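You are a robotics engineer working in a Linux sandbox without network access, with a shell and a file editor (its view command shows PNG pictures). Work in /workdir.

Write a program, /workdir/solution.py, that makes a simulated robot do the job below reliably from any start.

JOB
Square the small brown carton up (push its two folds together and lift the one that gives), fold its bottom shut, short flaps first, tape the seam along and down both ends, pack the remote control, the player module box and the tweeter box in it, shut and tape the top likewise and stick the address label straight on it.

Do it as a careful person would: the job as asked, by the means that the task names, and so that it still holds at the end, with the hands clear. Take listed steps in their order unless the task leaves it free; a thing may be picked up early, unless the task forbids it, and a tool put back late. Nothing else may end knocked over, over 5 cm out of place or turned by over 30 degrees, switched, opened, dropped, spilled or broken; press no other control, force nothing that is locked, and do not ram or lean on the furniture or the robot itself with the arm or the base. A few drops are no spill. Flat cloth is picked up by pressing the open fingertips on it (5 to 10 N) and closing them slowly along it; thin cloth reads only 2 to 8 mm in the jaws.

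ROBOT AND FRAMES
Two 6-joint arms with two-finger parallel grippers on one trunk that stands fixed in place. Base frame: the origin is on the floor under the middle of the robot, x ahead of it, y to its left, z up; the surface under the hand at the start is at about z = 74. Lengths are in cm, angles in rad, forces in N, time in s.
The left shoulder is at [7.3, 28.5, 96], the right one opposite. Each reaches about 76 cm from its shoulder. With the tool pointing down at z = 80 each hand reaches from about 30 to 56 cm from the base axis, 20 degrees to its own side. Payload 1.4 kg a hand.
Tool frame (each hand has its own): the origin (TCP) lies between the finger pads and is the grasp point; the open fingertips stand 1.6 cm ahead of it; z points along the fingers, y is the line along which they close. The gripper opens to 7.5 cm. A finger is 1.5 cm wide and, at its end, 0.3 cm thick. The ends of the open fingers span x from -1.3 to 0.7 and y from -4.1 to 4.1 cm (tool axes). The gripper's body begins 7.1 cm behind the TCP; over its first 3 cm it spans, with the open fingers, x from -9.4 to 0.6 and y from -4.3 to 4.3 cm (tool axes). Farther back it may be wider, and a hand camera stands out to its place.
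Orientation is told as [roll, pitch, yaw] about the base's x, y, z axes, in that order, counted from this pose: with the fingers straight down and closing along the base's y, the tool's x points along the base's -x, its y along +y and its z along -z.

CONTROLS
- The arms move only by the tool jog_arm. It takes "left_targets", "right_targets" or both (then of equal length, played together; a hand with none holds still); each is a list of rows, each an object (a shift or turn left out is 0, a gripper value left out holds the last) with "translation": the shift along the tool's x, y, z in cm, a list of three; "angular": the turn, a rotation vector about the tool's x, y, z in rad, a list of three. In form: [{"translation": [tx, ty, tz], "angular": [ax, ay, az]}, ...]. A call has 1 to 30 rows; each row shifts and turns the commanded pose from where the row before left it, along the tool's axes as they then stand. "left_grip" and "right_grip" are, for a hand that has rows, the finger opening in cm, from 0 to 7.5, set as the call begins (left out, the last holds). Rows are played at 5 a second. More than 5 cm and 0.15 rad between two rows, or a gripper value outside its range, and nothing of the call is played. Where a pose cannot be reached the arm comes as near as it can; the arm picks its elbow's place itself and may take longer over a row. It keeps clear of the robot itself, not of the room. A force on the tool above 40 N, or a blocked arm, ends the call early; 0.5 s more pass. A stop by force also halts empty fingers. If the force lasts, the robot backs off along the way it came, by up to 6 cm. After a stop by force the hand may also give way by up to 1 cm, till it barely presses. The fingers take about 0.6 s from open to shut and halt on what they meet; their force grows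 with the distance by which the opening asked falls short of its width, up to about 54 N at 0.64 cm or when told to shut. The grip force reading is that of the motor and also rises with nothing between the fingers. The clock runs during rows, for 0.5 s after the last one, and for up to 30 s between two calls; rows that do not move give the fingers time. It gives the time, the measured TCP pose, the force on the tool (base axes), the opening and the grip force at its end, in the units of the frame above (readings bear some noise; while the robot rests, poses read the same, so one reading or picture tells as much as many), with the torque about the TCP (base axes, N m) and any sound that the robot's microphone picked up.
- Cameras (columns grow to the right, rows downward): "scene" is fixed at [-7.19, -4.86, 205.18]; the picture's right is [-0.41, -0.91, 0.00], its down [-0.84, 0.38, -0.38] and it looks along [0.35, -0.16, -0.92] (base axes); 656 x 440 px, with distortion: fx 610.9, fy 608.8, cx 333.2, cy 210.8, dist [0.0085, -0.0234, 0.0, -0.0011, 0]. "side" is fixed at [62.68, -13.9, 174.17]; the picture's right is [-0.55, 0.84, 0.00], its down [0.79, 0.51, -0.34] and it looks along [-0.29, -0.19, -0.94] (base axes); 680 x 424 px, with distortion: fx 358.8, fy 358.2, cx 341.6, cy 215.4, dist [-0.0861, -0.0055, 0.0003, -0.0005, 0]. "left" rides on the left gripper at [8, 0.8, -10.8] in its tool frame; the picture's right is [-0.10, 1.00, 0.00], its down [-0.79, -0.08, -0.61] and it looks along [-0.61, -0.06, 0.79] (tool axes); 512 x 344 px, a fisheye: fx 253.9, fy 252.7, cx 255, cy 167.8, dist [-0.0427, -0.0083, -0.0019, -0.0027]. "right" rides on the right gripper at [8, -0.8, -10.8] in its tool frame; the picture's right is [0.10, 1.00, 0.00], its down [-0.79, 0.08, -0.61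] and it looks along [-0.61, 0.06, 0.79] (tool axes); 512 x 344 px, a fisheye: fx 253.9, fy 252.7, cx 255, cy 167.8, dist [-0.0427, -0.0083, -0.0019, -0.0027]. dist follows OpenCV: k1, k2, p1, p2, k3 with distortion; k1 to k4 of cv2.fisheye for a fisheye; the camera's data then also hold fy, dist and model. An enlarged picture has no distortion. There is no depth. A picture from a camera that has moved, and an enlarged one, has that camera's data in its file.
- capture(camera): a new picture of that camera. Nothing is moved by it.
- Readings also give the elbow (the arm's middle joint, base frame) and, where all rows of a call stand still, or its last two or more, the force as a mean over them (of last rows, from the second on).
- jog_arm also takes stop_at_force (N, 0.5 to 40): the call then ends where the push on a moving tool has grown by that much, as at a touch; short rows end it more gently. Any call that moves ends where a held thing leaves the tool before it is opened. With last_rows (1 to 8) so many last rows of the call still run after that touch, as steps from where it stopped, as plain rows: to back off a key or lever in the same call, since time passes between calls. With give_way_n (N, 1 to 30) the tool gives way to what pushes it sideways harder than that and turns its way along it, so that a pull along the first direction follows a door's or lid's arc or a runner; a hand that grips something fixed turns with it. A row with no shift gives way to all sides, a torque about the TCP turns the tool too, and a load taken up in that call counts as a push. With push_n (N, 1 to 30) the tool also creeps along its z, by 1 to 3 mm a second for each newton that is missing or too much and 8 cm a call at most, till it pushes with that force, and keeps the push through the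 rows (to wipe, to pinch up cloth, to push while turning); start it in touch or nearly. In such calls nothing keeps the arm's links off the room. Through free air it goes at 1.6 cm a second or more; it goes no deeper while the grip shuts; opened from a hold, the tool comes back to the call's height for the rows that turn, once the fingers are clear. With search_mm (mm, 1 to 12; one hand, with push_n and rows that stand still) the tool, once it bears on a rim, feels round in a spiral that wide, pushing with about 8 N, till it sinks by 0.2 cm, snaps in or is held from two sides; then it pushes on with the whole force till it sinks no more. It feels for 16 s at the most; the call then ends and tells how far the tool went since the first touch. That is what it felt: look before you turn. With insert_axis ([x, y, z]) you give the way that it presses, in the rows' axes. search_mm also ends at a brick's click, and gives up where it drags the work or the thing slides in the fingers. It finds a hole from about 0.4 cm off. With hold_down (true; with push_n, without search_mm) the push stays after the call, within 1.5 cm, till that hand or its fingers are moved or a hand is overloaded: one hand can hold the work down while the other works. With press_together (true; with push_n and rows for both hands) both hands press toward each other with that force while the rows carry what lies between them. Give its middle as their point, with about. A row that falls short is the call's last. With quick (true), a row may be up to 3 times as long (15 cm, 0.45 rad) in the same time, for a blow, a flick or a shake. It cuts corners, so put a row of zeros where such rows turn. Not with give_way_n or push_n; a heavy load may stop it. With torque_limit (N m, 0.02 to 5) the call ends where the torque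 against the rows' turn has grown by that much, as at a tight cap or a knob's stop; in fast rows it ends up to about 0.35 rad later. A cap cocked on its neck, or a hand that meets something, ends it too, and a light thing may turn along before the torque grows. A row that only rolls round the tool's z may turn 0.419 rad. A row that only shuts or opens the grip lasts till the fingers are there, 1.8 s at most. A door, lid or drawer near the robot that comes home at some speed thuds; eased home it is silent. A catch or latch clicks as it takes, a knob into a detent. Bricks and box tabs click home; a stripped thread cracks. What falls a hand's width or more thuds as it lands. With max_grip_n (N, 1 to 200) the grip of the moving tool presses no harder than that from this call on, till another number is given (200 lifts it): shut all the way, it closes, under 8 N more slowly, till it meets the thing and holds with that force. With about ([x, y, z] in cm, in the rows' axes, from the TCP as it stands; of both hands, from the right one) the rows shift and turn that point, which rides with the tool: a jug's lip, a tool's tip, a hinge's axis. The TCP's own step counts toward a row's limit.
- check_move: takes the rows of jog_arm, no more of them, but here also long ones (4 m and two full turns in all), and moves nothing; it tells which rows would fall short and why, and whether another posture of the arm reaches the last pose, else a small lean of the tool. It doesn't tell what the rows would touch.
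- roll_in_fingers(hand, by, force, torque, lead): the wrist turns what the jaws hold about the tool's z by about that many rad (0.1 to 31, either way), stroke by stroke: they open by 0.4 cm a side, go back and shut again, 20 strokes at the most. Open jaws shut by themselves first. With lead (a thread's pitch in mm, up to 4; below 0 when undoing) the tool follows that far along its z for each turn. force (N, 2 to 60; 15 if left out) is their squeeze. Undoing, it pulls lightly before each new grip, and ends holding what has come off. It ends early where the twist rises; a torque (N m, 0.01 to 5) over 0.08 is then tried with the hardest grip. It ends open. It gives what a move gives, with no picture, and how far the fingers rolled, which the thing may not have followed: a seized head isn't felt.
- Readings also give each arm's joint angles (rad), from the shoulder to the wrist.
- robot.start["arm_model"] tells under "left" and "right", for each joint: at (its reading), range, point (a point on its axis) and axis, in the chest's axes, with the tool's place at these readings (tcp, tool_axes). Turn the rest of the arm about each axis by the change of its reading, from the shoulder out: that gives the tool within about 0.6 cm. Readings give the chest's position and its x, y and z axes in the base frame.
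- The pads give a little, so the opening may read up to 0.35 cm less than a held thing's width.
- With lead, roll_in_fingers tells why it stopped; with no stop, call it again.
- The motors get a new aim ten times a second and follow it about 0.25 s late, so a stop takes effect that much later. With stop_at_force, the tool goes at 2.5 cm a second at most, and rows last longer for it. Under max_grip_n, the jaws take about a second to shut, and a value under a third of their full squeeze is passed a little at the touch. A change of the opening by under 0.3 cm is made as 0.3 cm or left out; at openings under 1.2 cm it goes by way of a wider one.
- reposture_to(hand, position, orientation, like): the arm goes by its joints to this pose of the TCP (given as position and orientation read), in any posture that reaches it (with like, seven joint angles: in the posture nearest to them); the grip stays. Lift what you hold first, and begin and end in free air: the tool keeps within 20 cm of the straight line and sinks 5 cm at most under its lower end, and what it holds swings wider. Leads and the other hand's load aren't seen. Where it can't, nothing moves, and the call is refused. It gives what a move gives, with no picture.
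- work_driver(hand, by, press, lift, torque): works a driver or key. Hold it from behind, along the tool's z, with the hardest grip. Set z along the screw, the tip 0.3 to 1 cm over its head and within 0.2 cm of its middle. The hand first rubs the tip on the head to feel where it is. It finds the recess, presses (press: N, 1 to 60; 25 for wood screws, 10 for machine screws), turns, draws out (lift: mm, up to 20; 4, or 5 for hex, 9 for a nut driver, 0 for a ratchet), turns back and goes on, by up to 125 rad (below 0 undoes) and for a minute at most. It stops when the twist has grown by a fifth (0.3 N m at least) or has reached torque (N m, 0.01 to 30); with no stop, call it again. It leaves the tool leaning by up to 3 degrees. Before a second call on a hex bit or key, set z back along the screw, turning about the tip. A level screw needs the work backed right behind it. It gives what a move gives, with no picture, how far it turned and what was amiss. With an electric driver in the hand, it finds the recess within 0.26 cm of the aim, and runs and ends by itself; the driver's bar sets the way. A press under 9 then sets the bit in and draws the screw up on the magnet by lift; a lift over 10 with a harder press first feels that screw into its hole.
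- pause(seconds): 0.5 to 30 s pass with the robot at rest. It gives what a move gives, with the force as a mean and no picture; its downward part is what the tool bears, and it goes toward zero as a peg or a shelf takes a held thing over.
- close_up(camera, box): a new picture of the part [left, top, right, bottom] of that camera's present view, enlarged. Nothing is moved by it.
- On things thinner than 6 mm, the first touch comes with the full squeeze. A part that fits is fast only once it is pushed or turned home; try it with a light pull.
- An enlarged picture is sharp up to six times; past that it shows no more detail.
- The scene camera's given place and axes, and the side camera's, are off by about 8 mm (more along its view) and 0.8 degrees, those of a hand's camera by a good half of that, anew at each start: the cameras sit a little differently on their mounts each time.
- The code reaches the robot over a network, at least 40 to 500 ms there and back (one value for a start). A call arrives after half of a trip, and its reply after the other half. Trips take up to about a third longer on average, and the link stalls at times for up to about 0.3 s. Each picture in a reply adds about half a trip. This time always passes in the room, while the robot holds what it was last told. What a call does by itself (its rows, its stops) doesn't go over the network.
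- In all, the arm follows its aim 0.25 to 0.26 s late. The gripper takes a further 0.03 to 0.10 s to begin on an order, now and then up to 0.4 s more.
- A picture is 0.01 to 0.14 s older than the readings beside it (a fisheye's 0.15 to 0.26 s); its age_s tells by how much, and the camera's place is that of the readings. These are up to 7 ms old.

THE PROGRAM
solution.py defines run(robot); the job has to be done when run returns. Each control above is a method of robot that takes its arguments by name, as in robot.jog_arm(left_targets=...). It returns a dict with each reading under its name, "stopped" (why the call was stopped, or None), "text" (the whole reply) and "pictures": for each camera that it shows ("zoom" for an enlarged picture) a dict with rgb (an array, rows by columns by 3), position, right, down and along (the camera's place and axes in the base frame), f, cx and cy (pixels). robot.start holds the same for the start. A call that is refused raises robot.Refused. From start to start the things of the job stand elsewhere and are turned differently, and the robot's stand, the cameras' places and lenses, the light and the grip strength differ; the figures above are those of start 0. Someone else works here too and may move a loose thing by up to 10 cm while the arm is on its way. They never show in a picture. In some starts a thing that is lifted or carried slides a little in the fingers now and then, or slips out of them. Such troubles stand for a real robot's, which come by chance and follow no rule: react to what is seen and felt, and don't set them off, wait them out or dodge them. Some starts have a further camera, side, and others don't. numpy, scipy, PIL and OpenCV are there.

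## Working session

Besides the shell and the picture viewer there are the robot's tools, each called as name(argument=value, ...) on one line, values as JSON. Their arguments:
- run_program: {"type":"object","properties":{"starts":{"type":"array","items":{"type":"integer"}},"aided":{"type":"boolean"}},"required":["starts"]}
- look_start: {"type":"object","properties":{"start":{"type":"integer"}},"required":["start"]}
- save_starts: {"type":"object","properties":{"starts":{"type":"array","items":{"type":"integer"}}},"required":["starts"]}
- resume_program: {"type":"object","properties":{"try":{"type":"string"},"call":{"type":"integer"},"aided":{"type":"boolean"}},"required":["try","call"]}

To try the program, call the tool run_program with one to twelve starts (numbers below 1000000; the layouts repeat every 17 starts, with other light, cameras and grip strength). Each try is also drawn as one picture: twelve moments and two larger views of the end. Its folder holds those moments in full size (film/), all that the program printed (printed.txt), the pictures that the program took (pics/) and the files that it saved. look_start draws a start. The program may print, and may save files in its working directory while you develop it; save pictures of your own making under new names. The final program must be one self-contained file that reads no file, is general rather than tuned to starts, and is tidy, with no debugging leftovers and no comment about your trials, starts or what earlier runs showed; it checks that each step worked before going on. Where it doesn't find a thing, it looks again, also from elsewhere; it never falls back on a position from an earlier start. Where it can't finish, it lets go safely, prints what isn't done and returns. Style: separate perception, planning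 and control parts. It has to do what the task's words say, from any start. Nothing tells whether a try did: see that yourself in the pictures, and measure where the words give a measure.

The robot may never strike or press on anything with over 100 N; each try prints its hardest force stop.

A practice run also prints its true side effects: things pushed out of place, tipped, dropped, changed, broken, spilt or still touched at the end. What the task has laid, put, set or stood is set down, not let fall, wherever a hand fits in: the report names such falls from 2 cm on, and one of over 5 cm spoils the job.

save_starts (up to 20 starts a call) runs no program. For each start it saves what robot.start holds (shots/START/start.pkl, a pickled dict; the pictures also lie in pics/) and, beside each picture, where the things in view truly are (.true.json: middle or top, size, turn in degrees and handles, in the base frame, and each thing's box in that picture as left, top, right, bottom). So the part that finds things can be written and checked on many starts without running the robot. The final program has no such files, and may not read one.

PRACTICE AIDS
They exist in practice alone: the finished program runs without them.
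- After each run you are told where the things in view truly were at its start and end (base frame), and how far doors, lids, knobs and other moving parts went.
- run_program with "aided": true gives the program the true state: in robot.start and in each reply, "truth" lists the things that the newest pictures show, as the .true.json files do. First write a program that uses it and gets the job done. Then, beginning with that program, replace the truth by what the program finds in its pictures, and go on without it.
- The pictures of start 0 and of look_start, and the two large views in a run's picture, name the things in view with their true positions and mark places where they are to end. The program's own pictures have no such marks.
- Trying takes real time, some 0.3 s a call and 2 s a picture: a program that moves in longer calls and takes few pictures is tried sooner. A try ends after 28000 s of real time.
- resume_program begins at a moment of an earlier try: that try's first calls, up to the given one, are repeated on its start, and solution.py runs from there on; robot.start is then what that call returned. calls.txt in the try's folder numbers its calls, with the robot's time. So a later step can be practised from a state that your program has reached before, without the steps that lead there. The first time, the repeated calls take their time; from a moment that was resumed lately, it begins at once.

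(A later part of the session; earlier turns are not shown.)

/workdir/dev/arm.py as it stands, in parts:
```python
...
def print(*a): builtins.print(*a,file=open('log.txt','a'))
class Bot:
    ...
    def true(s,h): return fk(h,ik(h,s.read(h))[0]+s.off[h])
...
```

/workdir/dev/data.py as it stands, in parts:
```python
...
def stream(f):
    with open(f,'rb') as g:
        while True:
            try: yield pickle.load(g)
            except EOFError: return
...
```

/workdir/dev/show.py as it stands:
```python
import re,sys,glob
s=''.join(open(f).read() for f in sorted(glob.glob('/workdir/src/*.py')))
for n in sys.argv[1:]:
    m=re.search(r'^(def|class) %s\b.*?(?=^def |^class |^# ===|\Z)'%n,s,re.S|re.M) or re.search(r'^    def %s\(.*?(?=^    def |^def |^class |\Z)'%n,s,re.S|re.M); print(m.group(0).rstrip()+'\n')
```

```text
truly, at the start (base frame, cm): remote control middle [37.9, -3.1, 74.9], turned -157.0 degrees; small brown carton inside top [30.7, -19.4, 81.3], turned -132.0 degrees; player module box middle [41.9, 11.6, 75.4], turned -128.0 degrees; tweeter box middle [58.4, 5.3, 75.8], turned 177.0 degrees; address label middle [67.4, -4.8, 81.5], turned -148.0 degrees; small brown carton left wall middle [35.8, -19.9, 74.8], turned to 2.0 degrees (shut 90.0, open 0.0); small brown carton left bottom flap middle [29.9, -14.6, 74.8], turned to 0.0 degrees (shut 90.0, open 0.0); small brown carton front bottom flap middle [27.6, -16.6, 74.2], turned to 0.0 degrees (shut 90.0, open 0.0); small brown carton left top flap middle [41.8, -25.3, 74.8], turned to 0.0 degrees (shut 90.0, open 0.0); small brown carton front top flap middle [40.0, -27.8, 74.2], turned to 0.0 degrees (shut 90.0, open 0.0); small brown carton back wall middle [24.5, -32.6, 75.1], turned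 to 178.0 degrees (shut 90.0, open 0.0); small brown carton back bottom flap middle [18.2, -27.0, 75.1], turned to 0.0 degrees (shut 90.0, open 0.0); small brown carton back top flap middle [30.7, -38.2, 75.1], turned to 0.0 degrees (shut 90.0, open 0.0); small brown carton right wall middle [22.4, -34.8, 74.4], turned to 2.0 degrees (shut 90.0, open 0.0); small brown carton right bottom flap middle [16.5, -29.5, 74.4], turned to -0.0 degrees (shut 90.0, open 0.0); small brown carton right top flap middle [28.4, -40.2, 74.4], turned to -0.0 degrees (shut 90.0, open 0.0)
truly, at the end (base frame, cm): small brown carton middle [47.2, -15.8, 79.0], turned -91.0 degrees; address label middle [36.3, -15.5, 84.0], turned 179.0 degrees; small brown carton back top flap middle [36.4, -15.7, 83.8], turned to 90.3 degrees (shut 90.0, open 0.0); small brown carton right top flap middle [39.9, -22.3, 83.4], turned to 90.0 degrees (shut 90.0, open 0.0); small brown carton front top flap middle [43.7, -15.7, 83.8], turned to 90.3 degrees (shut 90.0, open 0.0); small brown carton back wall middle [32.8, -15.7, 79.0], turned to 90.7 degrees (shut 90.0, open 0.0); small brown carton left top flap middle [40.2, -9.1, 83.4], turned to 90.0 degrees (shut 90.0, open 0.0); small brown carton right wall middle [39.8, -25.9, 79.0], turned to 89.3 degrees (shut 90.0, open 0.0); small brown carton back bottom flap middle [36.4, -15.7, 74.2], turned to 90.0 degrees (shut 90.0, open 0.0); small brown carton left wall middle [40.2, -5.5, 79.0], turned to 89.3 degrees (shut 90.0, open 0.0); small brown carton front bottom flap middle [43.7, -15.7, 74.2], turned to 90.0 degrees (shut 90.0, open 0.0); carton leaflet middle [58.6, -45.5, 87.3], turned -125.0 degrees
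truly, parts that move: small brown carton left wall turns from 90 (shut) to 0 (open) degrees: 2 at the start, 2 to 135 on the way, 89.3 at the end; small brown carton left bottom flap turns from 90 (shut) to 0 (open) degrees: 0 at the start, 0 to 126.4 on the way, 89.7 at the end; small brown carton front bottom flap turns from 90 (shut) to 0 (open) degrees: 0 at the start, -0.8 to 90.4 on the way, 90 at the end; small brown carton left top flap turns from 90 (shut) to 0 (open) degrees: 0 at the start, 0 to 111.4 on the way, 90 at the end; small brown carton front top flap turns from 90 (shut) to 0 (open) degrees: 0 at the start, 0 to 90.3 on the way, 90.3 at the end; small brown carton back wall turns from 90 (shut) to 0 (open) degrees: 178 at the start, 45 to 178 on the way, 90.7 at the end; small brown carton back bottom flap turns from 90 (shut) to 0 (open) degrees: 0 at the start, -11.1 to 90.3 on the way, 90 at the end; small brown carton back top flap turns from 90 (shut) to 0 (open) degrees: 0 at the start, -11.4 to 90.4 on the way, 90.3 at the end

start 419: the program ran to its end; ended at 1261 s after 961 calls; force stops 0; side effects: none; picture: runs/088_start419/film.png
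truly, at the start (base frame, cm): remote control middle [55.8, -10.2, 74.9], turned 41.0 degrees; small brown carton inside top [30.2, -15.6, 81.3], turned -138.0 degrees; player module box middle [39.9, -0.5, 75.4], turned 134.0 degrees; tweeter box middle [55.5, 10.3, 75.8], turned -46.0 degrees; address label middle [63.5, -2.1, 81.5], turned -119.0 degrees; small brown carton back wall middle [22.7, -28.2, 75.1], turned to 178.0 degrees (shut 90.0, open 0.0); small brown carton back top flap middle [28.3, -34.4, 75.1], turned to 0.0 degrees (shut 90.0, open 0.0); small brown carton left wall middle [35.2, -16.7, 74.8], turned to 2.0 degrees (shut 90.0, open 0.0); small brown carton front top flap middle [38.7, -24.9, 74.2], turned to 0.0 degrees (shut 90.0, open 0.0); small brown carton left top flap middle [40.6, -22.6, 74.8], turned to 0.0 degrees (shut 90.0, open 0.0); small brown carton back bottom flap middle [17.0, -22.0, 75.1], turned to 0.0 degrees (shut 90.0, open 0.0); small brown carton front bottom flap middle [27.4, -12.5, 74.2], turned to 0.0 degrees (shut 90.0, open 0.0); small brown carton left bottom flap middle [29.8, -10.8, 74.8], turned to 0.0 degrees (shut 90.0, open 0.0); carton leaflet middle [49.6, -54.7, 87.3], turned -124.0 degrees; red tape gun middle [10.7, -55.0, 76.9], turned -30.0 degrees; label feeder middle [66.3, -3.7, 77.7], turned -119.0 degrees
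truly, at the end (base frame, cm): small brown carton middle [47.1, -13.7, 79.0], turned -91.0 degrees; address label middle [36.3, -13.5, 84.0], turned -179.0 degrees; small brown carton back top flap middle [36.3, -13.5, 83.8], turned to 90.3 degrees (shut 90.0, open 0.0); small brown carton right top flap middle [39.7, -20.2, 83.4], turned to 90.0 degrees (shut 90.0, open 0.0); small brown carton front top flap middle [43.5, -13.6, 83.8], turned to 90.3 degrees (shut 90.0, open 0.0); small brown carton back wall middle [32.7, -13.4, 79.0], turned to 90.4 degrees (shut 90.0, open 0.0); small brown carton left top flap middle [40.0, -7.0, 83.4], turned to 90.0 degrees (shut 90.0, open 0.0); small brown carton right wall middle [39.6, -23.8, 79.0], turned to 89.6 degrees (shut 90.0, open 0.0); small brown carton left wall middle [40.1, -3.4, 79.0], turned to 89.6 degrees (shut 90.0, open 0.0)
truly, parts that move: small brown carton back wall turns from 90 (shut) to 0 (open) degrees: 178 at the start, 45 to 178 on the way, 90.4 at the end; small brown carton back top flap turns from 90 (shut) to 0 (open) degrees: 0 at the start, -12.4 to 90.3 on the way, 90.3 at the end; small brown carton left wall turns from 90 (shut) to 0 (open) degrees: 2 at the start, 2 to 135 on the way, 89.6 at the end; small brown carton front top flap turns from 90 (shut) to 0 (open) degrees: 0 at the start, -0.6 to 90.4 on the way, 90.3 at the end; small brown carton left top flap turns from 90 (shut) to 0 (open) degrees: 0 at the start, 0 to 117.5 on the way, 90 at the end; small brown carton back bottom flap turns from 90 (shut) to 0 (open) degrees: 0 at the start, -11.7 to 90.4 on the way, 90 at the end; small brown carton front bottom flap turns from 90 (shut) to 0 (open) degrees: 0 at the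 start, -0.5 to 90.4 on the way, 90 at the end; small brown carton left bottom flap turns from 90 (shut) to 0 (open) degrees: 0 at the start, 0 to 129.2 on the way, 89.7 at the end

start 420: the program ran to its end; ended at 1336 s after 970 calls; force stops 2, the hardest at 40 N; side effects: none; picture: runs/088_start420/film.png
truly, at the start (base frame, cm): remote control middle [46.0, 34.4, 74.9], turned -169.0 degrees; small brown carton inside top [45.6, 2.7, 81.3], turned -110.0 degrees; player module box middle [35.8, 23.0, 75.4], turned 163.0 degrees; tweeter box middle [35.5, 35.7, 75.8], turned 145.0 degrees; address label middle [55.7, 22.3, 81.5], turned -79.0 degrees; small brown carton back bottom flap middle [37.0, -9.1, 75.1], turned to 0.0 degrees (shut 90.0, open 0.0); small brown carton front bottom flap middle [41.7, 4.1, 74.2], turned to 0.0 degrees (shut 90.0, open 0.0); small brown carton right bottom flap middle [36.4, -12.1, 74.4], turned to -0.0 degrees (shut 90.0, open 0.0); small brown carton left bottom flap middle [43.1, 6.8, 74.8], turned to 0.0 degrees (shut 90.0, open 0.0); small brown carton back wall middle [44.9, -11.9, 75.1], turned to 178.0 degrees (shut 90.0, open 0.0); small brown carton right wall middle [43.9, -14.8, 74.4], turned to 2.0 degrees (shut 90.0, open 0.0); small brown carton left wall middle [50.6, 4.1, 74.8], turned to 2.0 degrees (shut 90.0, open 0.0); small brown carton back top flap middle [52.8, -14.7, 75.1], turned to 0.0 degrees (shut 90.0, open 0.0); small brown carton right top flap middle [51.4, -17.4, 74.4], turned to -0.0 degrees (shut 90.0, open 0.0); label feeder middle [58.9, 22.9, 77.7], turned -79.0 degrees; small brown carton front top flap middle [57.5, -1.6, 74.2], turned to 0.0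 degrees (shut 90.0, open 0.0)
truly, at the end (base frame, cm): small brown carton middle [47.3, -15.9, 79.0], turned -88.0 degrees; address label middle [36.6, -15.7, 84.0], turned -176.0 degrees; small brown carton back top flap middle [36.5, -16.3, 83.8], turned to 90.3 degrees (shut 90.0, open 0.0); small brown carton right top flap middle [40.4, -22.8, 83.4], turned to 90.0 degrees (shut 90.0, open 0.0); small brown carton front top flap middle [43.7, -16.0, 83.8], turned to 90.3 degrees (shut 90.0, open 0.0); small brown carton back wall middle [33.0, -16.4, 79.0], turned to 90.3 degrees (shut 90.0, open 0.0); small brown carton left top flap middle [39.9, -9.6, 83.4], turned to 90.0 degrees (shut 90.0, open 0.0); small brown carton right wall middle [40.5, -26.3, 79.0], turned to 89.7 degrees (shut 90.0, open 0.0); small brown carton left wall middle [39.8, -6.0, 79.0], turned to 89.7 degrees (shut 90.0, open 0.0); red tape gun middle [44.1, -48.1, 76.9], turned 33.0 degrees
truly, parts that move: small brown carton back bottom flap turns from 90 (shut) to 0 (open) degrees: 0 at the start, -11.4 to 90.3 on the way, 90 at the end; small brown carton front bottom flap turns from 90 (shut) to 0 (open) degrees: 0 at the start, -0.5 to 90.4 on the way, 90 at the end; small brown carton right bottom flap turns from 90 (shut) to 0 (open) degrees: -0 at the start, -1.4 to 120.4 on the way, 89.7 at the end; small brown carton left bottom flap turns from 90 (shut) to 0 (open) degrees: 0 at the start, 0 to 129.6 on the way, 89.7 at the end; small brown carton back wall turns from 90 (shut) to 0 (open) degrees: 178 at the start, 45 to 178 on the way, 90.3 at the end; small brown carton right wall turns from 90 (shut) to 0 (open) degrees: 2 at the start, 2 to 135 on the way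, 89.7 at the end; small brown carton left wall turns from 90 (shut) to 0 (open) degrees: 2 at the start, 2 to 135 on the way, 89.7 at the end; small brown carton back top flap turns from 90 (shut) to 0 (open) degrees: 0 at the start, -12 to 90.3 on the way, 90.3 at the end

start 421: the program ran to its end; ended at 1374 s after 962 calls; force stops 0; side effects: none; picture: runs/088_start421/film.png
truly, at the start (base frame, cm): small brown carton middle [42.7, -22.1, 74.2], turned -116.0 degrees; remote control middle [49.3, -3.3, 74.9], turned 35.0 degrees; small brown carton inside top [38.9, -20.3, 81.3], turned -116.0 degrees; player module box middle [54.9, 6.9, 75.4], turned 176.0 degrees; tweeter box middle [67.2, 10.1, 75.8], turned -76.0 degrees; address label middle [70.3, -0.8, 81.5], turned -118.0 degrees; small brown carton back bottom flap middle [29.1, -31.1, 75.1], turned to 0.0 degrees (shut 90.0, open 0.0); small brown carton front bottom flap middle [35.2, -18.5, 74.2], turned to 0.0 degrees (shut 90.0, open 0.0); small brown carton right bottom flap middle [28.1, -34.0, 74.4], turned to -0.0 degrees (shut 90.0, open 0.0); small brown carton back wall middle [36.6, -34.7, 75.1], turned to 178.0 degrees (shut 90.0, open 0.0); small brown carton left bottom flap middle [36.8, -15.9, 74.8], turned to 0.0 degrees (shut 90.0, open 0.0); small brown carton right wall middle [35.3, -37.5, 74.4], turned to 2.0 degrees (shut 90.0, open 0.0); small brown carton left wall middle [44.0, -19.4, 74.8], turned to 2.0 degrees (shut 90.0, open 0.0); small brown carton back top flap middle [44.2, -38.4, 75.1], turned to 0.0 degrees (shut 90.0, open 0.0); small brown carton right top flap middle [42.5, -40.9, 74.4], turned to -0.0 degrees (shut 90.0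, open 0.0); small brown carton front top flap middle [50.3, -25.8, 74.2], turned to 0.0 degrees (shut 90.0, open 0.0)
truly, at the end (base frame, cm): small brown carton middle [47.4, -18.4, 79.0], turned -98.0 degrees; address label middle [36.6, -16.6, 84.0], turned 174.0 degrees; small brown carton back top flap middle [36.7, -17.1, 83.8], turned to 90.3 degrees (shut 90.0, open 0.0); small brown carton right top flap middle [39.3, -24.1, 83.4], turned to 90.0 degrees (shut 90.0, open 0.0); small brown carton front top flap middle [43.8, -17.9, 83.8], turned to 90.3 degrees (shut 90.0, open 0.0); small brown carton back wall middle [33.1, -16.6, 79.0], turned to 90.9 degrees (shut 90.0, open 0.0); small brown carton left top flap middle [41.2, -11.0, 83.4], turned to 90.0 degrees (shut 90.0, open 0.0); small brown carton right wall middle [38.9, -27.6, 79.0], turned to 89.1 degrees (shut 90.0, open 0.0); small brown carton left wall middle [41.6, -7.4, 79.0], turned to 89.1 degrees (shut 90.0, open 0.0); red tape gun middle [17.9, -51.8, 76.9], turned 2.0 degrees; carton leaflet middle [52.1, -55.2, 87.3], turned -125.0 degrees
truly, parts that move: small brown carton back bottom flap turns from 90 (shut) to 0 (open) degrees: 0 at the start, -11.4 to 90.4 on the way, 90 at the end; small brown carton front bottom flap turns from 90 (shut) to 0 (open) degrees: 0 at the start, -0.4 to 90.4 on the way, 90 at the end; small brown carton right bottom flap turns from 90 (shut) to 0 (open) degrees: -0 at the start, -0 to 121.2 on the way, 89.7 at the end; small brown carton back wall turns from 90 (shut) to 0 (open) degrees: 178 at the start, 45 to 178 on the way, 90.9 at the end; small brown carton left bottom flap turns from 90 (shut) to 0 (open) degrees: 0 at the start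, 0 to 127.3 on the way, 89.7 at the end; small brown carton right wall turns from 90 (shut) to 0 (open) degrees: 2 at the start, 2 to 135 on the way, 89.1 at the end; small brown carton left wall turns from 90 (shut) to 0 (open) degrees: 2 at the start, 2 to 135 on the way, 89.1 at the end; small brown carton back top flap turns from 90 (shut) to 0 (open) degrees: 0 at the start, -12.3 to 90.3 on the way, 90.3 at the end

start 422: the program ran to its end; ended at 1523 s after 1056 calls; force stops 0; side effects: none; picture: runs/088_start422/film.png
truly, at the start (base frame, cm): remote control middle [44.6, -6.1, 74.9], turned 78.0 degrees; small brown carton inside top [34.0, -22.9, 81.3], turned -165.0 degrees; player module box middle [53.2, 6.9, 75.4], turned 43.0 degrees; tweeter box middle [56.1, -20.3, 75.8], turned 43.0 degrees; address label middle [67.5, -22.5, 81.5], turned -108.0 degrees; small brown carton back top flap middle [23.8, -38.7, 75.1], turned to 0.0 degrees (shut 90.0, open 0.0); small brown carton front top flap middle [37.3, -35.0, 74.2], turned to 0.0 degrees (shut 90.0, open 0.0); small brown carton left top flap middle [40.1, -33.9, 74.8], turned to 0.0 degrees (shut 90.0, open 0.0); small brown carton right top flap middle [20.8, -39.1, 74.4], turned to -0.0 degrees (shut 90.0, open 0.0); small brown carton back wall middle [21.6, -30.6, 75.1], turned to 178.0 degrees (shut 90.0, open 0.0); small brown carton left wall middle [38.0, -26.1, 74.8], turned to 2.0 degrees (shut 90.0, open 0.0); small brown carton front bottom flap middle [32.9, -18.9, 74.2], turned to 0.0 degrees (shut 90.0, open 0.0); small brown carton left bottom flap middle [35.9, -18.4, 74.8], turned to 0.0 degrees (shut 90.0, open 0.0); carton leaflet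 middle [52.1, -55.7, 87.3], turned -130.0 degrees; small brown carton back bottom flap middle [19.4, -22.5, 75.1], turned to 0.0 degrees (shut 90.0, open 0.0); red tape gun middle [7.1, -57.1, 76.9], turned -50.0 degrees
truly, at the end (base frame, cm): small brown carton middle [40.6, -17.7, 79.0], turned -93.0 degrees; address label middle [30.0, -17.5, 84.0], turned -5.0 degrees; small brown carton back top flap middle [29.8, -17.3, 83.8], turned to 90.3 degrees (shut 90.0, open 0.0); small brown carton right top flap middle [33.1, -24.0, 83.4], turned to 90.0 degrees (shut 90.0, open 0.0); small brown carton front top flap middle [37.1, -17.5, 83.8], turned to 90.3 degrees (shut 90.0, open 0.0); small brown carton back wall middle [26.3, -17.1, 79.0], turned to 90.5 degrees (shut 90.0, open 0.0); small brown carton left top flap middle [33.8, -10.8, 83.4], turned to 90.0 degrees (shut 90.0, open 0.0); small brown carton right wall middle [32.9, -27.6, 79.0], turned to 89.5 degrees (shut 90.0, open 0.0); small brown carton left wall middle [34.0, -7.2, 79.0], turned to 89.5 degrees (shut 90.0, open 0.0)
truly, parts that move: small brown carton back top flap turns from 90 (shut) to 0 (open) degrees: 0 at the start, -12.3 to 90.3 on the way, 90.3 at the end; small brown carton front top flap turns from 90 (shut) to 0 (open) degrees: 0 at the start, -0.6 to 90.4 on the way, 90.3 at the end; small brown carton left top flap turns from 90 (shut) to 0 (open) degrees: 0 at the start, 0 to 116.9 on the way, 90 at the end; small brown carton right top flap turns from 90 (shut) to 0 (open) degrees: -0 at the start, -0.1 to 107.8 on the way, 90 at the end; small brown carton back wall turns from 90 (shut) to 0 (open) degrees: 178 at the start, 45 to 178 on the way, 90.5 at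 the end; small brown carton left wall turns from 90 (shut) to 0 (open) degrees: 2 at the start, 2 to 135 on the way, 89.5 at the end; small brown carton front bottom flap turns from 90 (shut) to 0 (open) degrees: 0 at the start, -0.8 to 90.4 on the way, 90 at the end; small brown carton left bottom flap turns from 90 (shut) to 0 (open) degrees: 0 at the start, 0 to 129 on the way, 89.7 at the end

start 423: the program ran to its end; ended at 2316 s after 1394 calls; force stops 0; side effects: none; picture: runs/088_start423/film.png
truly, at the start (base frame, cm): remote control middle [37.1, -13.5, 74.9], turned -136.0 degrees; small brown carton inside top [21.7, -22.8, 81.3], turned -127.0 degrees; player module box middle [29.7, -3.7, 75.4], turned -137.0 degrees; tweeter box middle [42.3, -5.2, 75.8], turned -125.0 degrees; address label middle [49.8, -10.9, 81.5], turned -142.0 degrees; small brown carton left bottom flap middle [20.5, -18.2, 74.8], turned to 0.0 degrees (shut 90.0, open 0.0); small brown carton left wall middle [26.8, -23.0, 74.8], turned to 2.0 degrees (shut 90.0, open 0.0); small brown carton front bottom flap middle [18.3, -20.3, 74.2], turned to 0.0 degrees (shut 90.0, open 0.0); small brown carton front top flap middle [31.7, -30.4, 74.2], turned to 0.0 degrees (shut 90.0, open 0.0); small brown carton left top flap middle [33.2, -27.8, 74.8], turned to 0.0 degrees (shut 90.0, open 0.0); small brown carton back top flap middle [23.3, -41.6, 75.1], turned to 0.0 degrees (shut 90.0, open 0.0); small brown carton back wall middle [16.6, -36.6, 75.1], turned to 178.0 degrees (shut 90.0, open 0.0); carton leaflet middle [31.6, -58.6, 87.3], turned -139.0 degrees; label feeder middle [51.8, -13.5, 77.7], turned -142.0 degrees; small brown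 carton back bottom flap middle [9.9, -31.5, 75.1], turned to 0.0 degrees (shut 90.0, open 0.0); red tape gun middle [-5.7, -52.6, 76.9], turned -11.0 degrees
truly, at the end (base frame, cm): small brown carton middle [41.5, -24.2, 79.0], turned -94.0 degrees; address label middle [31.1, -23.4, 84.0], turned 179.0 degrees; small brown carton back top flap middle [30.7, -23.8, 83.8], turned to 90.3 degrees (shut 90.0, open 0.0); small brown carton right top flap middle [33.9, -30.5, 83.4], turned to 90.0 degrees (shut 90.0, open 0.0); small brown carton back wall middle [27.2, -23.6, 79.0], turned to 91.3 degrees (shut 90.0, open 0.0); small brown carton left top flap middle [34.8, -17.3, 83.4], turned to 90.0 degrees (shut 90.0, open 0.0); small brown carton front top flap middle [37.9, -23.9, 83.8], turned to 90.3 degrees (shut 90.0, open 0.0); small brown carton right wall middle [33.7, -34.0, 79.0], turned to 88.7 degrees (shut 90.0, open 0.0); small brown carton left wall middle [34.9, -13.7, 79.0], turned to 88.7 degrees (shut 90.0, open 0.0); carton leaflet middle [31.6, -58.6, 87.3], turned -139.0 degrees; red tape gun middle [-2.0, -49.6, 76.9], turned -5.0 degrees; label feeder middle [51.8, -13.5, 77.7], turned -142.0 degrees
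truly, parts that move: small brown carton left bottom flap turns from 90 (shut) to 0 (open) degrees: 0 at the start, 0 to 131.4 on the way, 89.7 at the end; small brown carton left wall turns from 90 (shut) to 0 (open) degrees: 2 at the start, 2 to 135 on the way, 88.7 at the end; small brown carton front bottom flap turns from 90 (shut) to 0 (open) degrees: 0 at the start, 0 to 90.4 on the way, 90 at the end; small brown carton front top flap turns from 90 (shut) to 0 (open) degrees: 0 at the start, 0 to 90.4 on the way, 90.3 at the end; small brown carton left top flap turns from 90 (shut) to 0 (open) degrees: 0 at the start, 0 to 115.5 on the way, 90 at the end; small brown carton back top flap turns from 90 (shut) to 0 (open) degrees: 0 at the start, -9.1 to 90.4 on the way, 90.3 at the end; small brown carton back wall turns from 90 (shut) to 0 (open) degrees: 178 at the start, 45 to 178 on the way, 91.3 at the end; small brown carton back bottom flap turns from 90 (shut) to 0 (open) degrees: 0 at the start, -7.7 to 90.4 on the way, 90 at the end
```

```bash
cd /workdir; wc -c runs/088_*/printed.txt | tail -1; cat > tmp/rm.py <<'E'
import sys; sys.path.insert(0,'/workdir/dev')
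from data import *
for f in sorted(glob.glob('/workdir/shots/*/pics/*.true.json')):
    n=int(f.split('/')[3])
    if n%17==5:
        T=json.load(open(f)); T=T if isinstance(T,list) else T.get('things',T)
        print(n,f.split('/')[-1],[(t['name'],t.get('centre')) for t in T if 'remote' in t['name'] or t.get('centre',[0,0])[1]<-60])
for run in('084_start328','084_start345'):
    S={}
    for n,T in stream(f'/workdir/runs/{run}/truth.pkl'):
        for k,t in T.items():
            if 'centre' in t and (t['centre'][1]<-62): S[k]=t['centre']
    print(run,S)
E
python3 tmp/rm.py | cut -c1-600
```

```text
0 total
209 000_left.true.json [('remote control', [47.7, -1.6, 74.9])]
209 000_right.true.json [('remote control', [47.7, -1.6, 74.9])]
209 000_scene.true.json [('remote control', [47.7, -1.6, 74.9])]
209 000_side.true.json [('remote control', [47.7, -1.6, 74.9])]
22 000_left.true.json [('remote control', [47.7, -1.6, 74.9])]
22 000_right.true.json [('remote control', [47.7, -1.6, 74.9])]
22 000_scene.true.json [('remote control', [47.7, -1.6, 74.9])]
22 000_side.true.json [('remote control', [47.7, -1.6, 74.9])]
39 000_left.true.json [('remote control', [47.7, -1.6, 74.9])]
39 000_right.true.json [('remote control', [47.7, -1.6, 74.9])]
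39 000_scene.true.json [('remote control', [47.7, -1.6, 74.9])]
39 000_side.true.json [('remote control', [47.7, -1.6, 74.9])]
5 000_left.true.json [('remote control', [47.7, -1.6, 74.9])]
5 000_right.true.json [('remote control', [47.7, -1.6, 74.9])]
5 000_scene.true.json [('remote control', [47.7, -1.6, 74.9])]
5 000_side.true.json [('remote control', [47.7, -1.6, 74.9])]
084_start328 {'rubber seal': [-13.2, -64.7, 74.4], 'cone driver': [-12.4, -77.4, 75.8], 'player module box': [11.6, -75.6, 81.4], 'line transformer': [-24.9, -65.1, 75.7], 'column speaker case': [-29.9, -100.5, 78.7], 'remote control': [0.9, -62.7, 80.7], 'red tape gun': [22.7, -63.3, 110.7]}
084_start345 {'player module box': [2.4, -69.6, 81.5], 'cone driver': [-3.4, -79.2, 75.8], 'rubber seal': [-13.2, -64.7, 74.4], 'line transformer': [-24.9, -65.1, 75.7], 'thumb nut': [-30.9, -71.2, 74.7], 'remote control': [12.3, -77.0, 80.2]}
```

View /workdir/runs/088_start413/film.png

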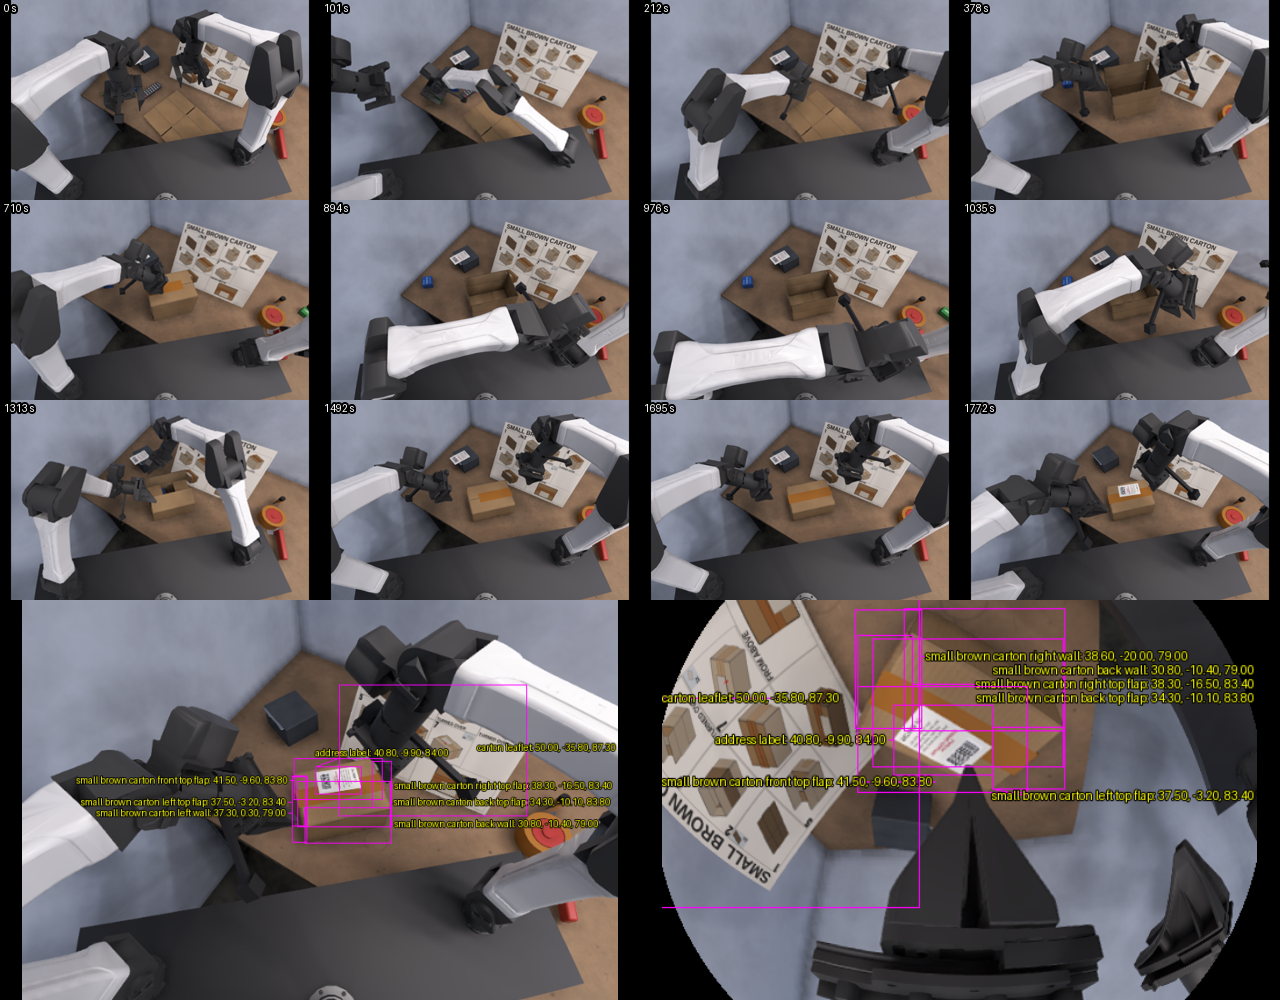

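```bash
cd /workdir; ls runs | tail -14; cat tmp/v409.py; python3 dev/show.py pack shows_packed
```

```text
087_start405
087_start409
088_start412
088_start413
088_start414
088_start415
088_start416
088_start417
088_start418
088_start419
088_start420
088_start421
088_start422
088_start423
import glob,cv2,numpy as np,sys
a,b=int(sys.argv[1]),int(sys.argv[2]); cams=sys.argv[3].split(',')
fs=sorted([f for f in glob.glob('/workdir/runs/086_start409/pics/*.png') if a<=int(f.split('/')[-1].split('_')[0])<=b and f.split('_')[-1][:-4] in cams],key=lambda f:int(f.split('/')[-1].split('_')[0]))
t=[]
for f in fs:
    im=cv2.resize(cv2.imread(f),(380,256)); cv2.putText(im,f.split('/')[-1][:-4],(4,22),0,.7,(0,255,255),2); t.append(im)
while len(t)%4: t.append(0*t[0])
cv2.imwrite('/workdir/tmp/a.png',np.vstack([np.hstack(t[i:i+4]) for i in range(0,len(t),4)])); print(len(fs))
def pack(work, name):
    arms, world = work.arms, work.world
    world.carton = read_flaps(world, work.judge())
    centre(work)
    for flaps in (LONG_FLAPS, SHORT_FLAPS):
        spread(work, flaps)
    if not work.glance(name) and is_packed(work, name):
        del world.places[name]
        return
    work.look(name)
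    bring(work, packing_spot(work.calibration, world, name))
    stows = {hand: work.room(stowing(world.carton, hand, name), 'carton') for hand in HANDS}
    grasps = {hand: work.room(grasping(world.places[name], hand, name), *GOODS) for hand in HANDS}
    hand = max(HANDS, key=lambda hand: (min(stows[hand], .5), grasps[hand]))
    if grasps[hand] < .3:
        set_aside(work, name, taker=hand)
    pick_up(work, hand, name, partial(grasping, hand=hand, name=name))
    held = arms.loads[hand].pose
    stages = work.approach('carton', partial(stowing, hand=hand, name=name))
    if has_slid(work.regard(hand), held):
        raise Trouble(f'the {name} slides in the fingers')
    if not arms.lower(hand, stages['lower'][hand]) or not arms.holds(hand):
        arms.move({hand: [raised(arms.pose(hand), 2), *stages['ready'][hand]]}, .4)
        raise Trouble(f'the {name} does not go into the carton')
    work.play(stages, set_down=.3)
    world.lost.add(name)
    work.release(hand, world.carton.foot, arms.opening(hand) + 1.6)
    work.play(stages, leave=.5)
    if not is_packed(work, name):
        raise Trouble(f'the {name} does not show in the carton')
    del world.places[name]

def shows_packed(carton, name, pictures):
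    """Whether a good part of a thing's colour shows inside the open carton."""
    points = apply(carton.foot, patch(LENGTH - 1, WIDTH - 1, 3 * Z))
    return any(likeness(pick(picture.colours, picture.project(points[picture.shows(points, carton.boxes())])), GOODS[name][1]).sum() > 36
               for picture in pictures)
```

```bash
cd /workdir; ls runs/088_start413; ls runs/088_start413/pics | grep png | tr '\n' ' ' | cut -c1-6000; wc -l runs/088_start413/calls.txt
```

```text
calls.txt
film
film.png
pics
printed.txt
solution.py
000_left.png 000_right.png 000_scene.png 000_side.png 001_scene.png 002_side.png 004_left.png 007_right.png 010_left.png 013_right.png 015_left.png 018_right.png 020_left.png 023_right.png 025_left.png 028_right.png 030_left.png 031_right.png 033_scene.png 034_side.png 035_zoom.png 036_zoom.png 037_scene.png 038_side.png 041_left.png 042_right.png 043_zoom.png 044_zoom.png 047_left.png 048_right.png 049_zoom.png 050_zoom.png 055_right.png 056_right.png 062_right.png 068_left.png 069_zoom.png 070_zoom.png 073_left.png 074_zoom.png 075_zoom.png 079_left.png 080_left.png 083_left.png 091_right.png 092_zoom.png 093_zoom.png 095_right.png 096_zoom.png 097_zoom.png 1000_zoom.png 1001_zoom.png 1004_left.png 1005_right.png 1006_zoom.png 1007_zoom.png 1009_left.png 1010_right.png 1011_zoom.png 1012_zoom.png 1015_right.png 1018_left.png 1019_zoom.png 1020_zoom.png 1021_right.png 1023_zoom.png 1024_zoom.png 1027_left.png 1028_zoom.png 1029_zoom.png 102_right.png 1036_right.png 1039_right.png 103_right.png 1043_left.png 1044_zoom.png 1045_zoom.png 1048_left.png 1049_right.png 1050_zoom.png 1051_zoom.png 1052_scene.png 1053_side.png 1055_left.png 1056_right.png 1057_zoom.png 1058_zoom.png 1063_left.png 1064_right.png 1065_zoom.png 1066_zoom.png 1067_left.png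 1068_right.png 1069_zoom.png 1070_zoom.png 1078_left.png 1079_right.png 1080_zoom.png 1081_zoom.png 1083_left.png 1084_right.png 1085_zoom.png 1086_zoom.png 108_right.png 1093_scene.png 1094_side.png 1096_left.png 1097_right.png 1098_scene.png 1099_side.png 116_left.png 117_right.png 118_zoom.png 119_zoom.png 120_scene.png 121_side.png 127_left.png 128_right.png 129_zoom.png 130_zoom.png 132_left.png 133_right.png 134_zoom.png 135_zoom.png 136_scene.png 137_side.png 142_left.png 143_right.png 144_zoom.png 145_zoom.png 146_scene.png 147_side.png 149_left.png 150_right.png 151_zoom.png 152_zoom.png 159_left.png 160_right.png 161_zoom.png 162_zoom.png 165_left.png 166_right.png 167_zoom.png 168_zoom.png 175_left.png 176_right.png 177_zoom.png 178_zoom.png 179_scene.png 180_side.png 182_left.png 183_right.png 184_zoom.png 185_zoom.png 194_right.png 195_zoom.png 196_zoom.png 197_scene.png 198_side.png 199_right.png 200_zoom.png 201_zoom.png 202_zoom.png 203_zoom.png 205_left.png 206_right.png 207_zoom.png 208_zoom.png 215_left.png 216_right.png 217_zoom.png 218_zoom.png 220_left.png 221_right.png 222_zoom.png 223_zoom.png 233_left.png 234_right.png 235_zoom.png 236_zoom.png 239_left.png 240_right.png 242_zoom.png 243_zoom.png 246_left.png 247_right.png 248_zoom.png 249_zoom.png 257_left.png 258_right.png 259_zoom.png 260_zoom.png 276_left.png 277_right.png 278_zoom.png 279_zoom.png 281_left.png 282_right.png 283_zoom.png 284_zoom.png 296_left.png 297_right.png 298_zoom.png 299_zoom.png 311_left.png 312_right.png 313_zoom.png 314_zoom.png 316_left.png 317_right.png 318_zoom.png 319_zoom.png 321_left.png 322_right.png 323_zoom.png 324_zoom.png 327_right.png 331_left.png 332_zoom.png 333_zoom.png 334_right.png 336_zoom.png 337_zoom.png 341_left.png 342_zoom.png 343_zoom.png 350_right.png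 353_right.png 358_left.png 359_zoom.png 360_zoom.png 363_left.png 364_right.png 365_zoom.png 366_zoom.png 367_scene.png 368_side.png 370_left.png 371_right.png 372_zoom.png 373_zoom.png 377_left.png 378_right.png 379_zoom.png 380_zoom.png 382_left.png 383_right.png 384_zoom.png 385_zoom.png 391_left.png 392_right.png 393_zoom.png 394_zoom.png 396_left.png 397_right.png 398_zoom.png 399_zoom.png 403_left.png 404_right.png 405_zoom.png 406_zoom.png 407_scene.png 408_side.png 409_left.png 410_right.png 411_zoom.png 412_zoom.png 414_left.png 415_right.png 416_zoom.png 417_zoom.png 418_zoom.png 419_zoom.png 421_left.png 422_right.png 423_zoom.png 424_zoom.png 427_left.png 428_right.png 429_zoom.png 430_zoom.png 434_left.png 435_right.png 436_zoom.png 437_zoom.png 439_left.png 440_right.png 441_zoom.png 442_zoom.png 445_right.png 448_left.png 449_zoom.png 450_zoom.png 451_right.png 453_zoom.png 454_zoom.png 458_left.png 459_zoom.png 460_zoom.png 466_right.png 469_right.png 473_left.png 474_zoom.png 476_zoom.png 479_left.png 480_right.png 481_zoom.png 482_zoom.png 483_scene.png 484_side.png 486_left.png 487_right.png 488_zoom.png 489_zoom.png 494_left.png 495_right.png 496_zoom.png 497_zoom.png 500_left.png 501_right.png 502_zoom.png 503_zoom.png 512_left.png 513_right.png 514_zoom.png 515_zoom.png 516_scene.png 517_side.png 518_left.png 519_right.png 520_zoom.png 521_zoom.png 522_left.png 523_zoom.png 525_left.png 526_right.png 527_zoom.png 528_zoom.png 529_left.png 530_zoom.png 533_left.png 534_right.png 535_scene.png 536_side.png 538_left.png 539_right.png 540_zoom.png 542_left.png 543_right.png 544_scene.png 545_side.png 547_left.png 548_right.png 549_zoom.png 551_left.png 552_right.png 553_scene.png 554_side.png 556_left.png 557_right.png 558_zoom.png 560_left.png 561_right.png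 562_scene.png 563_side.png 565_left.png 566_right.png 567_scene.png 568_side.png 570_left.png 571_right.png 572_scene.png 573_side.png 575_left.png 576_right.png 577_scene.png 578_side.png 583_scene.png 584_side.png 585_left.png 586_zoom.png 587_zoom.png 588_right.png 589_zoom.png 590_right.png 591_zoom.png 593_right.png 594_zoom.png 596_left.png 597_right.png 598_scene.png 599_side.png 601_left.png 602_right.png 603_scene.png 604_side.png 606_left.png 607_right.png 608_scene.png 609_side.png 611_left.png 612_right.png 613_scene.png 614_side.png 619_scene.png 620_side.png 621_left.png 622_zoom.png 623_zoom.png 624_right.png 625_zoom.png 627_left.png 628_right.png 629_zoom.png 630_zoom.png 631_scene.png 632_side.png 633_left.png 634_right.png 635_zoom.png 636_zoom.png 637_zoom.png 638_zoom.png 640_left.png 641_right.png 642_zoom.png 643_zoom.png 644_zoom.png 645_zoom.png 647_left.png 648_right.png 649_scene.png 650_side.png 652_left.png 653_right.png 654_zoom.png 655_zoom.png 659_left.png 660_right.png 661_zoom.png 662_zoom.png 664_right.png 665_zoom.png 666_zoom.png 668_right.png 669_zoom.png 670_zo
1052 runs/088_start413/calls.txt
```

```bash
cd /workdir; cat > tmp/vr.py <<'E'
import glob,cv2,numpy as np,sys
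run=sys.argv[1]; a,b=int(sys.argv[2]),int(sys.argv[3]); cams=sys.argv[4].split(',')
W=int(sys.argv[5]) if len(sys.argv)>5 else 4
fs=sorted([f for f in glob.glob(f'/workdir/runs/{run}/pics/*.png') if a<=int(f.split('/')[-1].split('_')[0])<=b and f.split('_')[-1][:-4] in cams],key=lambda f:int(f.split('/')[-1].split('_')[0]))
t=[]
w=1520//W
for f in fs:
    im=cv2.resize(cv2.imread(f),(w,w*2//3)); cv2.putText(im,f.split('/')[-1][:-4],(4,22),0,.7,(0,255,255),2); t.append(im)
while len(t)%W: t.append(0*t[0])
cv2.imwrite('/workdir/tmp/a.png',np.vstack([np.hstack(t[i:i+W]) for i in range(0,len(t),W)])); print(len(fs))
E
python3 tmp/vr.py 088_start413 510 860 scene 5; python3 dev/show.py is_packed pick_up set_aside bring likeness has_slid
```

```text
18
def is_packed(work, name):
    pictures = work.peer(origin(work.world.carton.middle), Z)
    work.sight('carton', pictures)
    return shows_packed(work.world.carton, name, pictures)

def pick_up(work, hand, name, plan, busy=False):
    """Take a thing by a plan, whose stages are returned. If it slides in the fingers, it is taken anew.

    Fingers that are held up a second time stand on the table. Those that close on nothing go deeper next time.
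    """
    arms, places, blocked, deeper = work.arms, work.world.places, [], 0.
    for _ in range(4):
        stages = work.approach(name, lambda place: shunning(plan(place), blocked), busy=busy)
        expected, opening, tool = places[name], arms.opening(hand), stages['lower'][hand][-1].pose
        arms.move({hand: [raised(tool, -deeper)]}, .25)
        short = arms.miss(hand)[2]
        work.glance(name, 0)
        if short - deeper > (2 if blocked else .8):
            blocked.append(tool)
        elif distance(expected, places[name])[0] < 1.3:
            if short > .8:
                arms.move({hand: [raised(arms.aims[hand].pose, arms.miss(hand)[2])]}, .25)
            width = arms.shut(GUN_GRIP if name == GUN else GOODS_GRIP, hand)
            deeper += .6 * (width < .5)
            expected = places[name] = as_felt(name, expected, tool, width)
            held = inverse(tool) @ expected
            arms.loads[hand] = load_of(name, held, width)
            if arms.holds(hand):
                work.world.held.add(name)
                work.world.lost.discard(name)
                work.play(stages, lift=.4)
                if not has_slid(work.regard(hand), held):
                    return stages
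                put_down(work, hand, expected, busy)
                continue
            work.release(hand, places[name], opening)
        work.play(stages, ready=1)
        work.review()
        work.glance('carton')
        work.world.lost.add(name)
        work.look(name, stay=busy)
    raise Trouble(f'the {name} cannot be picked up')

def set_aside(work, name, zone=Boxes(), taker=None):
    hand, goal = siding(work.calibration, work.world, name, zone, taker)
    stages = pick_up(work, hand, name, lambda place: carrying(hand, name, place, goal))
    landing = stages['set_down'][hand][-1].pose @ work.arms.loads[hand].pose
    put_down(work, hand, goal @ turn(Z, np.pi * (landing[:3, 0] @ goal[:3, 0] < 0)) @ RESTS[name][rest_of(name, landing)])

def bring(work, goal):
    """Slide the carton to a place, in as many strokes as it takes. Where its walls cannot be got at, it is dragged by its top."""
    for _ in range(4):
        carton = work.world.carton
        apart, turned = distance(carton.foot, goal)
        if apart < 2.5 and turned < .12:
            return
        way, room = swerving(carton, goal, work.world.obstacles('carton', *GOODS))
        plans = [partial(sliding, goal=way[end], quarters=quarters, via=way[1:end:2]) for end in (11, 7, 5, 3)
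                 for quarters in ((0, 1, -1) if carton.upright and turned > .5 else (0,))]
        if (carton.is_shut or not carton.upright) and all(work.room(plan(carton), 'carton', *GOODS) < -.8 for plan in plans):
            plans += [partial(dragging, goal=way[end], hands=hands) for hands in (HANDS, [RIGHT], [LEFT]) for end in (9, 5)]
        slide(work, goal, *plans, enough=min(room - 1, 1))

def likeness(colours, kind):
    """From 0 to 1: how well colours fit a kind."""
    low, high = np.float32(COLOURS[kind])
    if kind == 'card':
        colours = colours - SHADE * np.minimum(colours[..., 2:], 0)
    return np.clip((np.minimum(colours - low, high - colours) / np.float32([.08, .03, .2])).min(-1) + .5, 0, 1)

def has_slid(load, before):
    apart, turned = distance(inverse(before), inverse(load.pose))
    return max(apart, 8 * turned) > (1.3 if load.name == GUN else 2.4)
```

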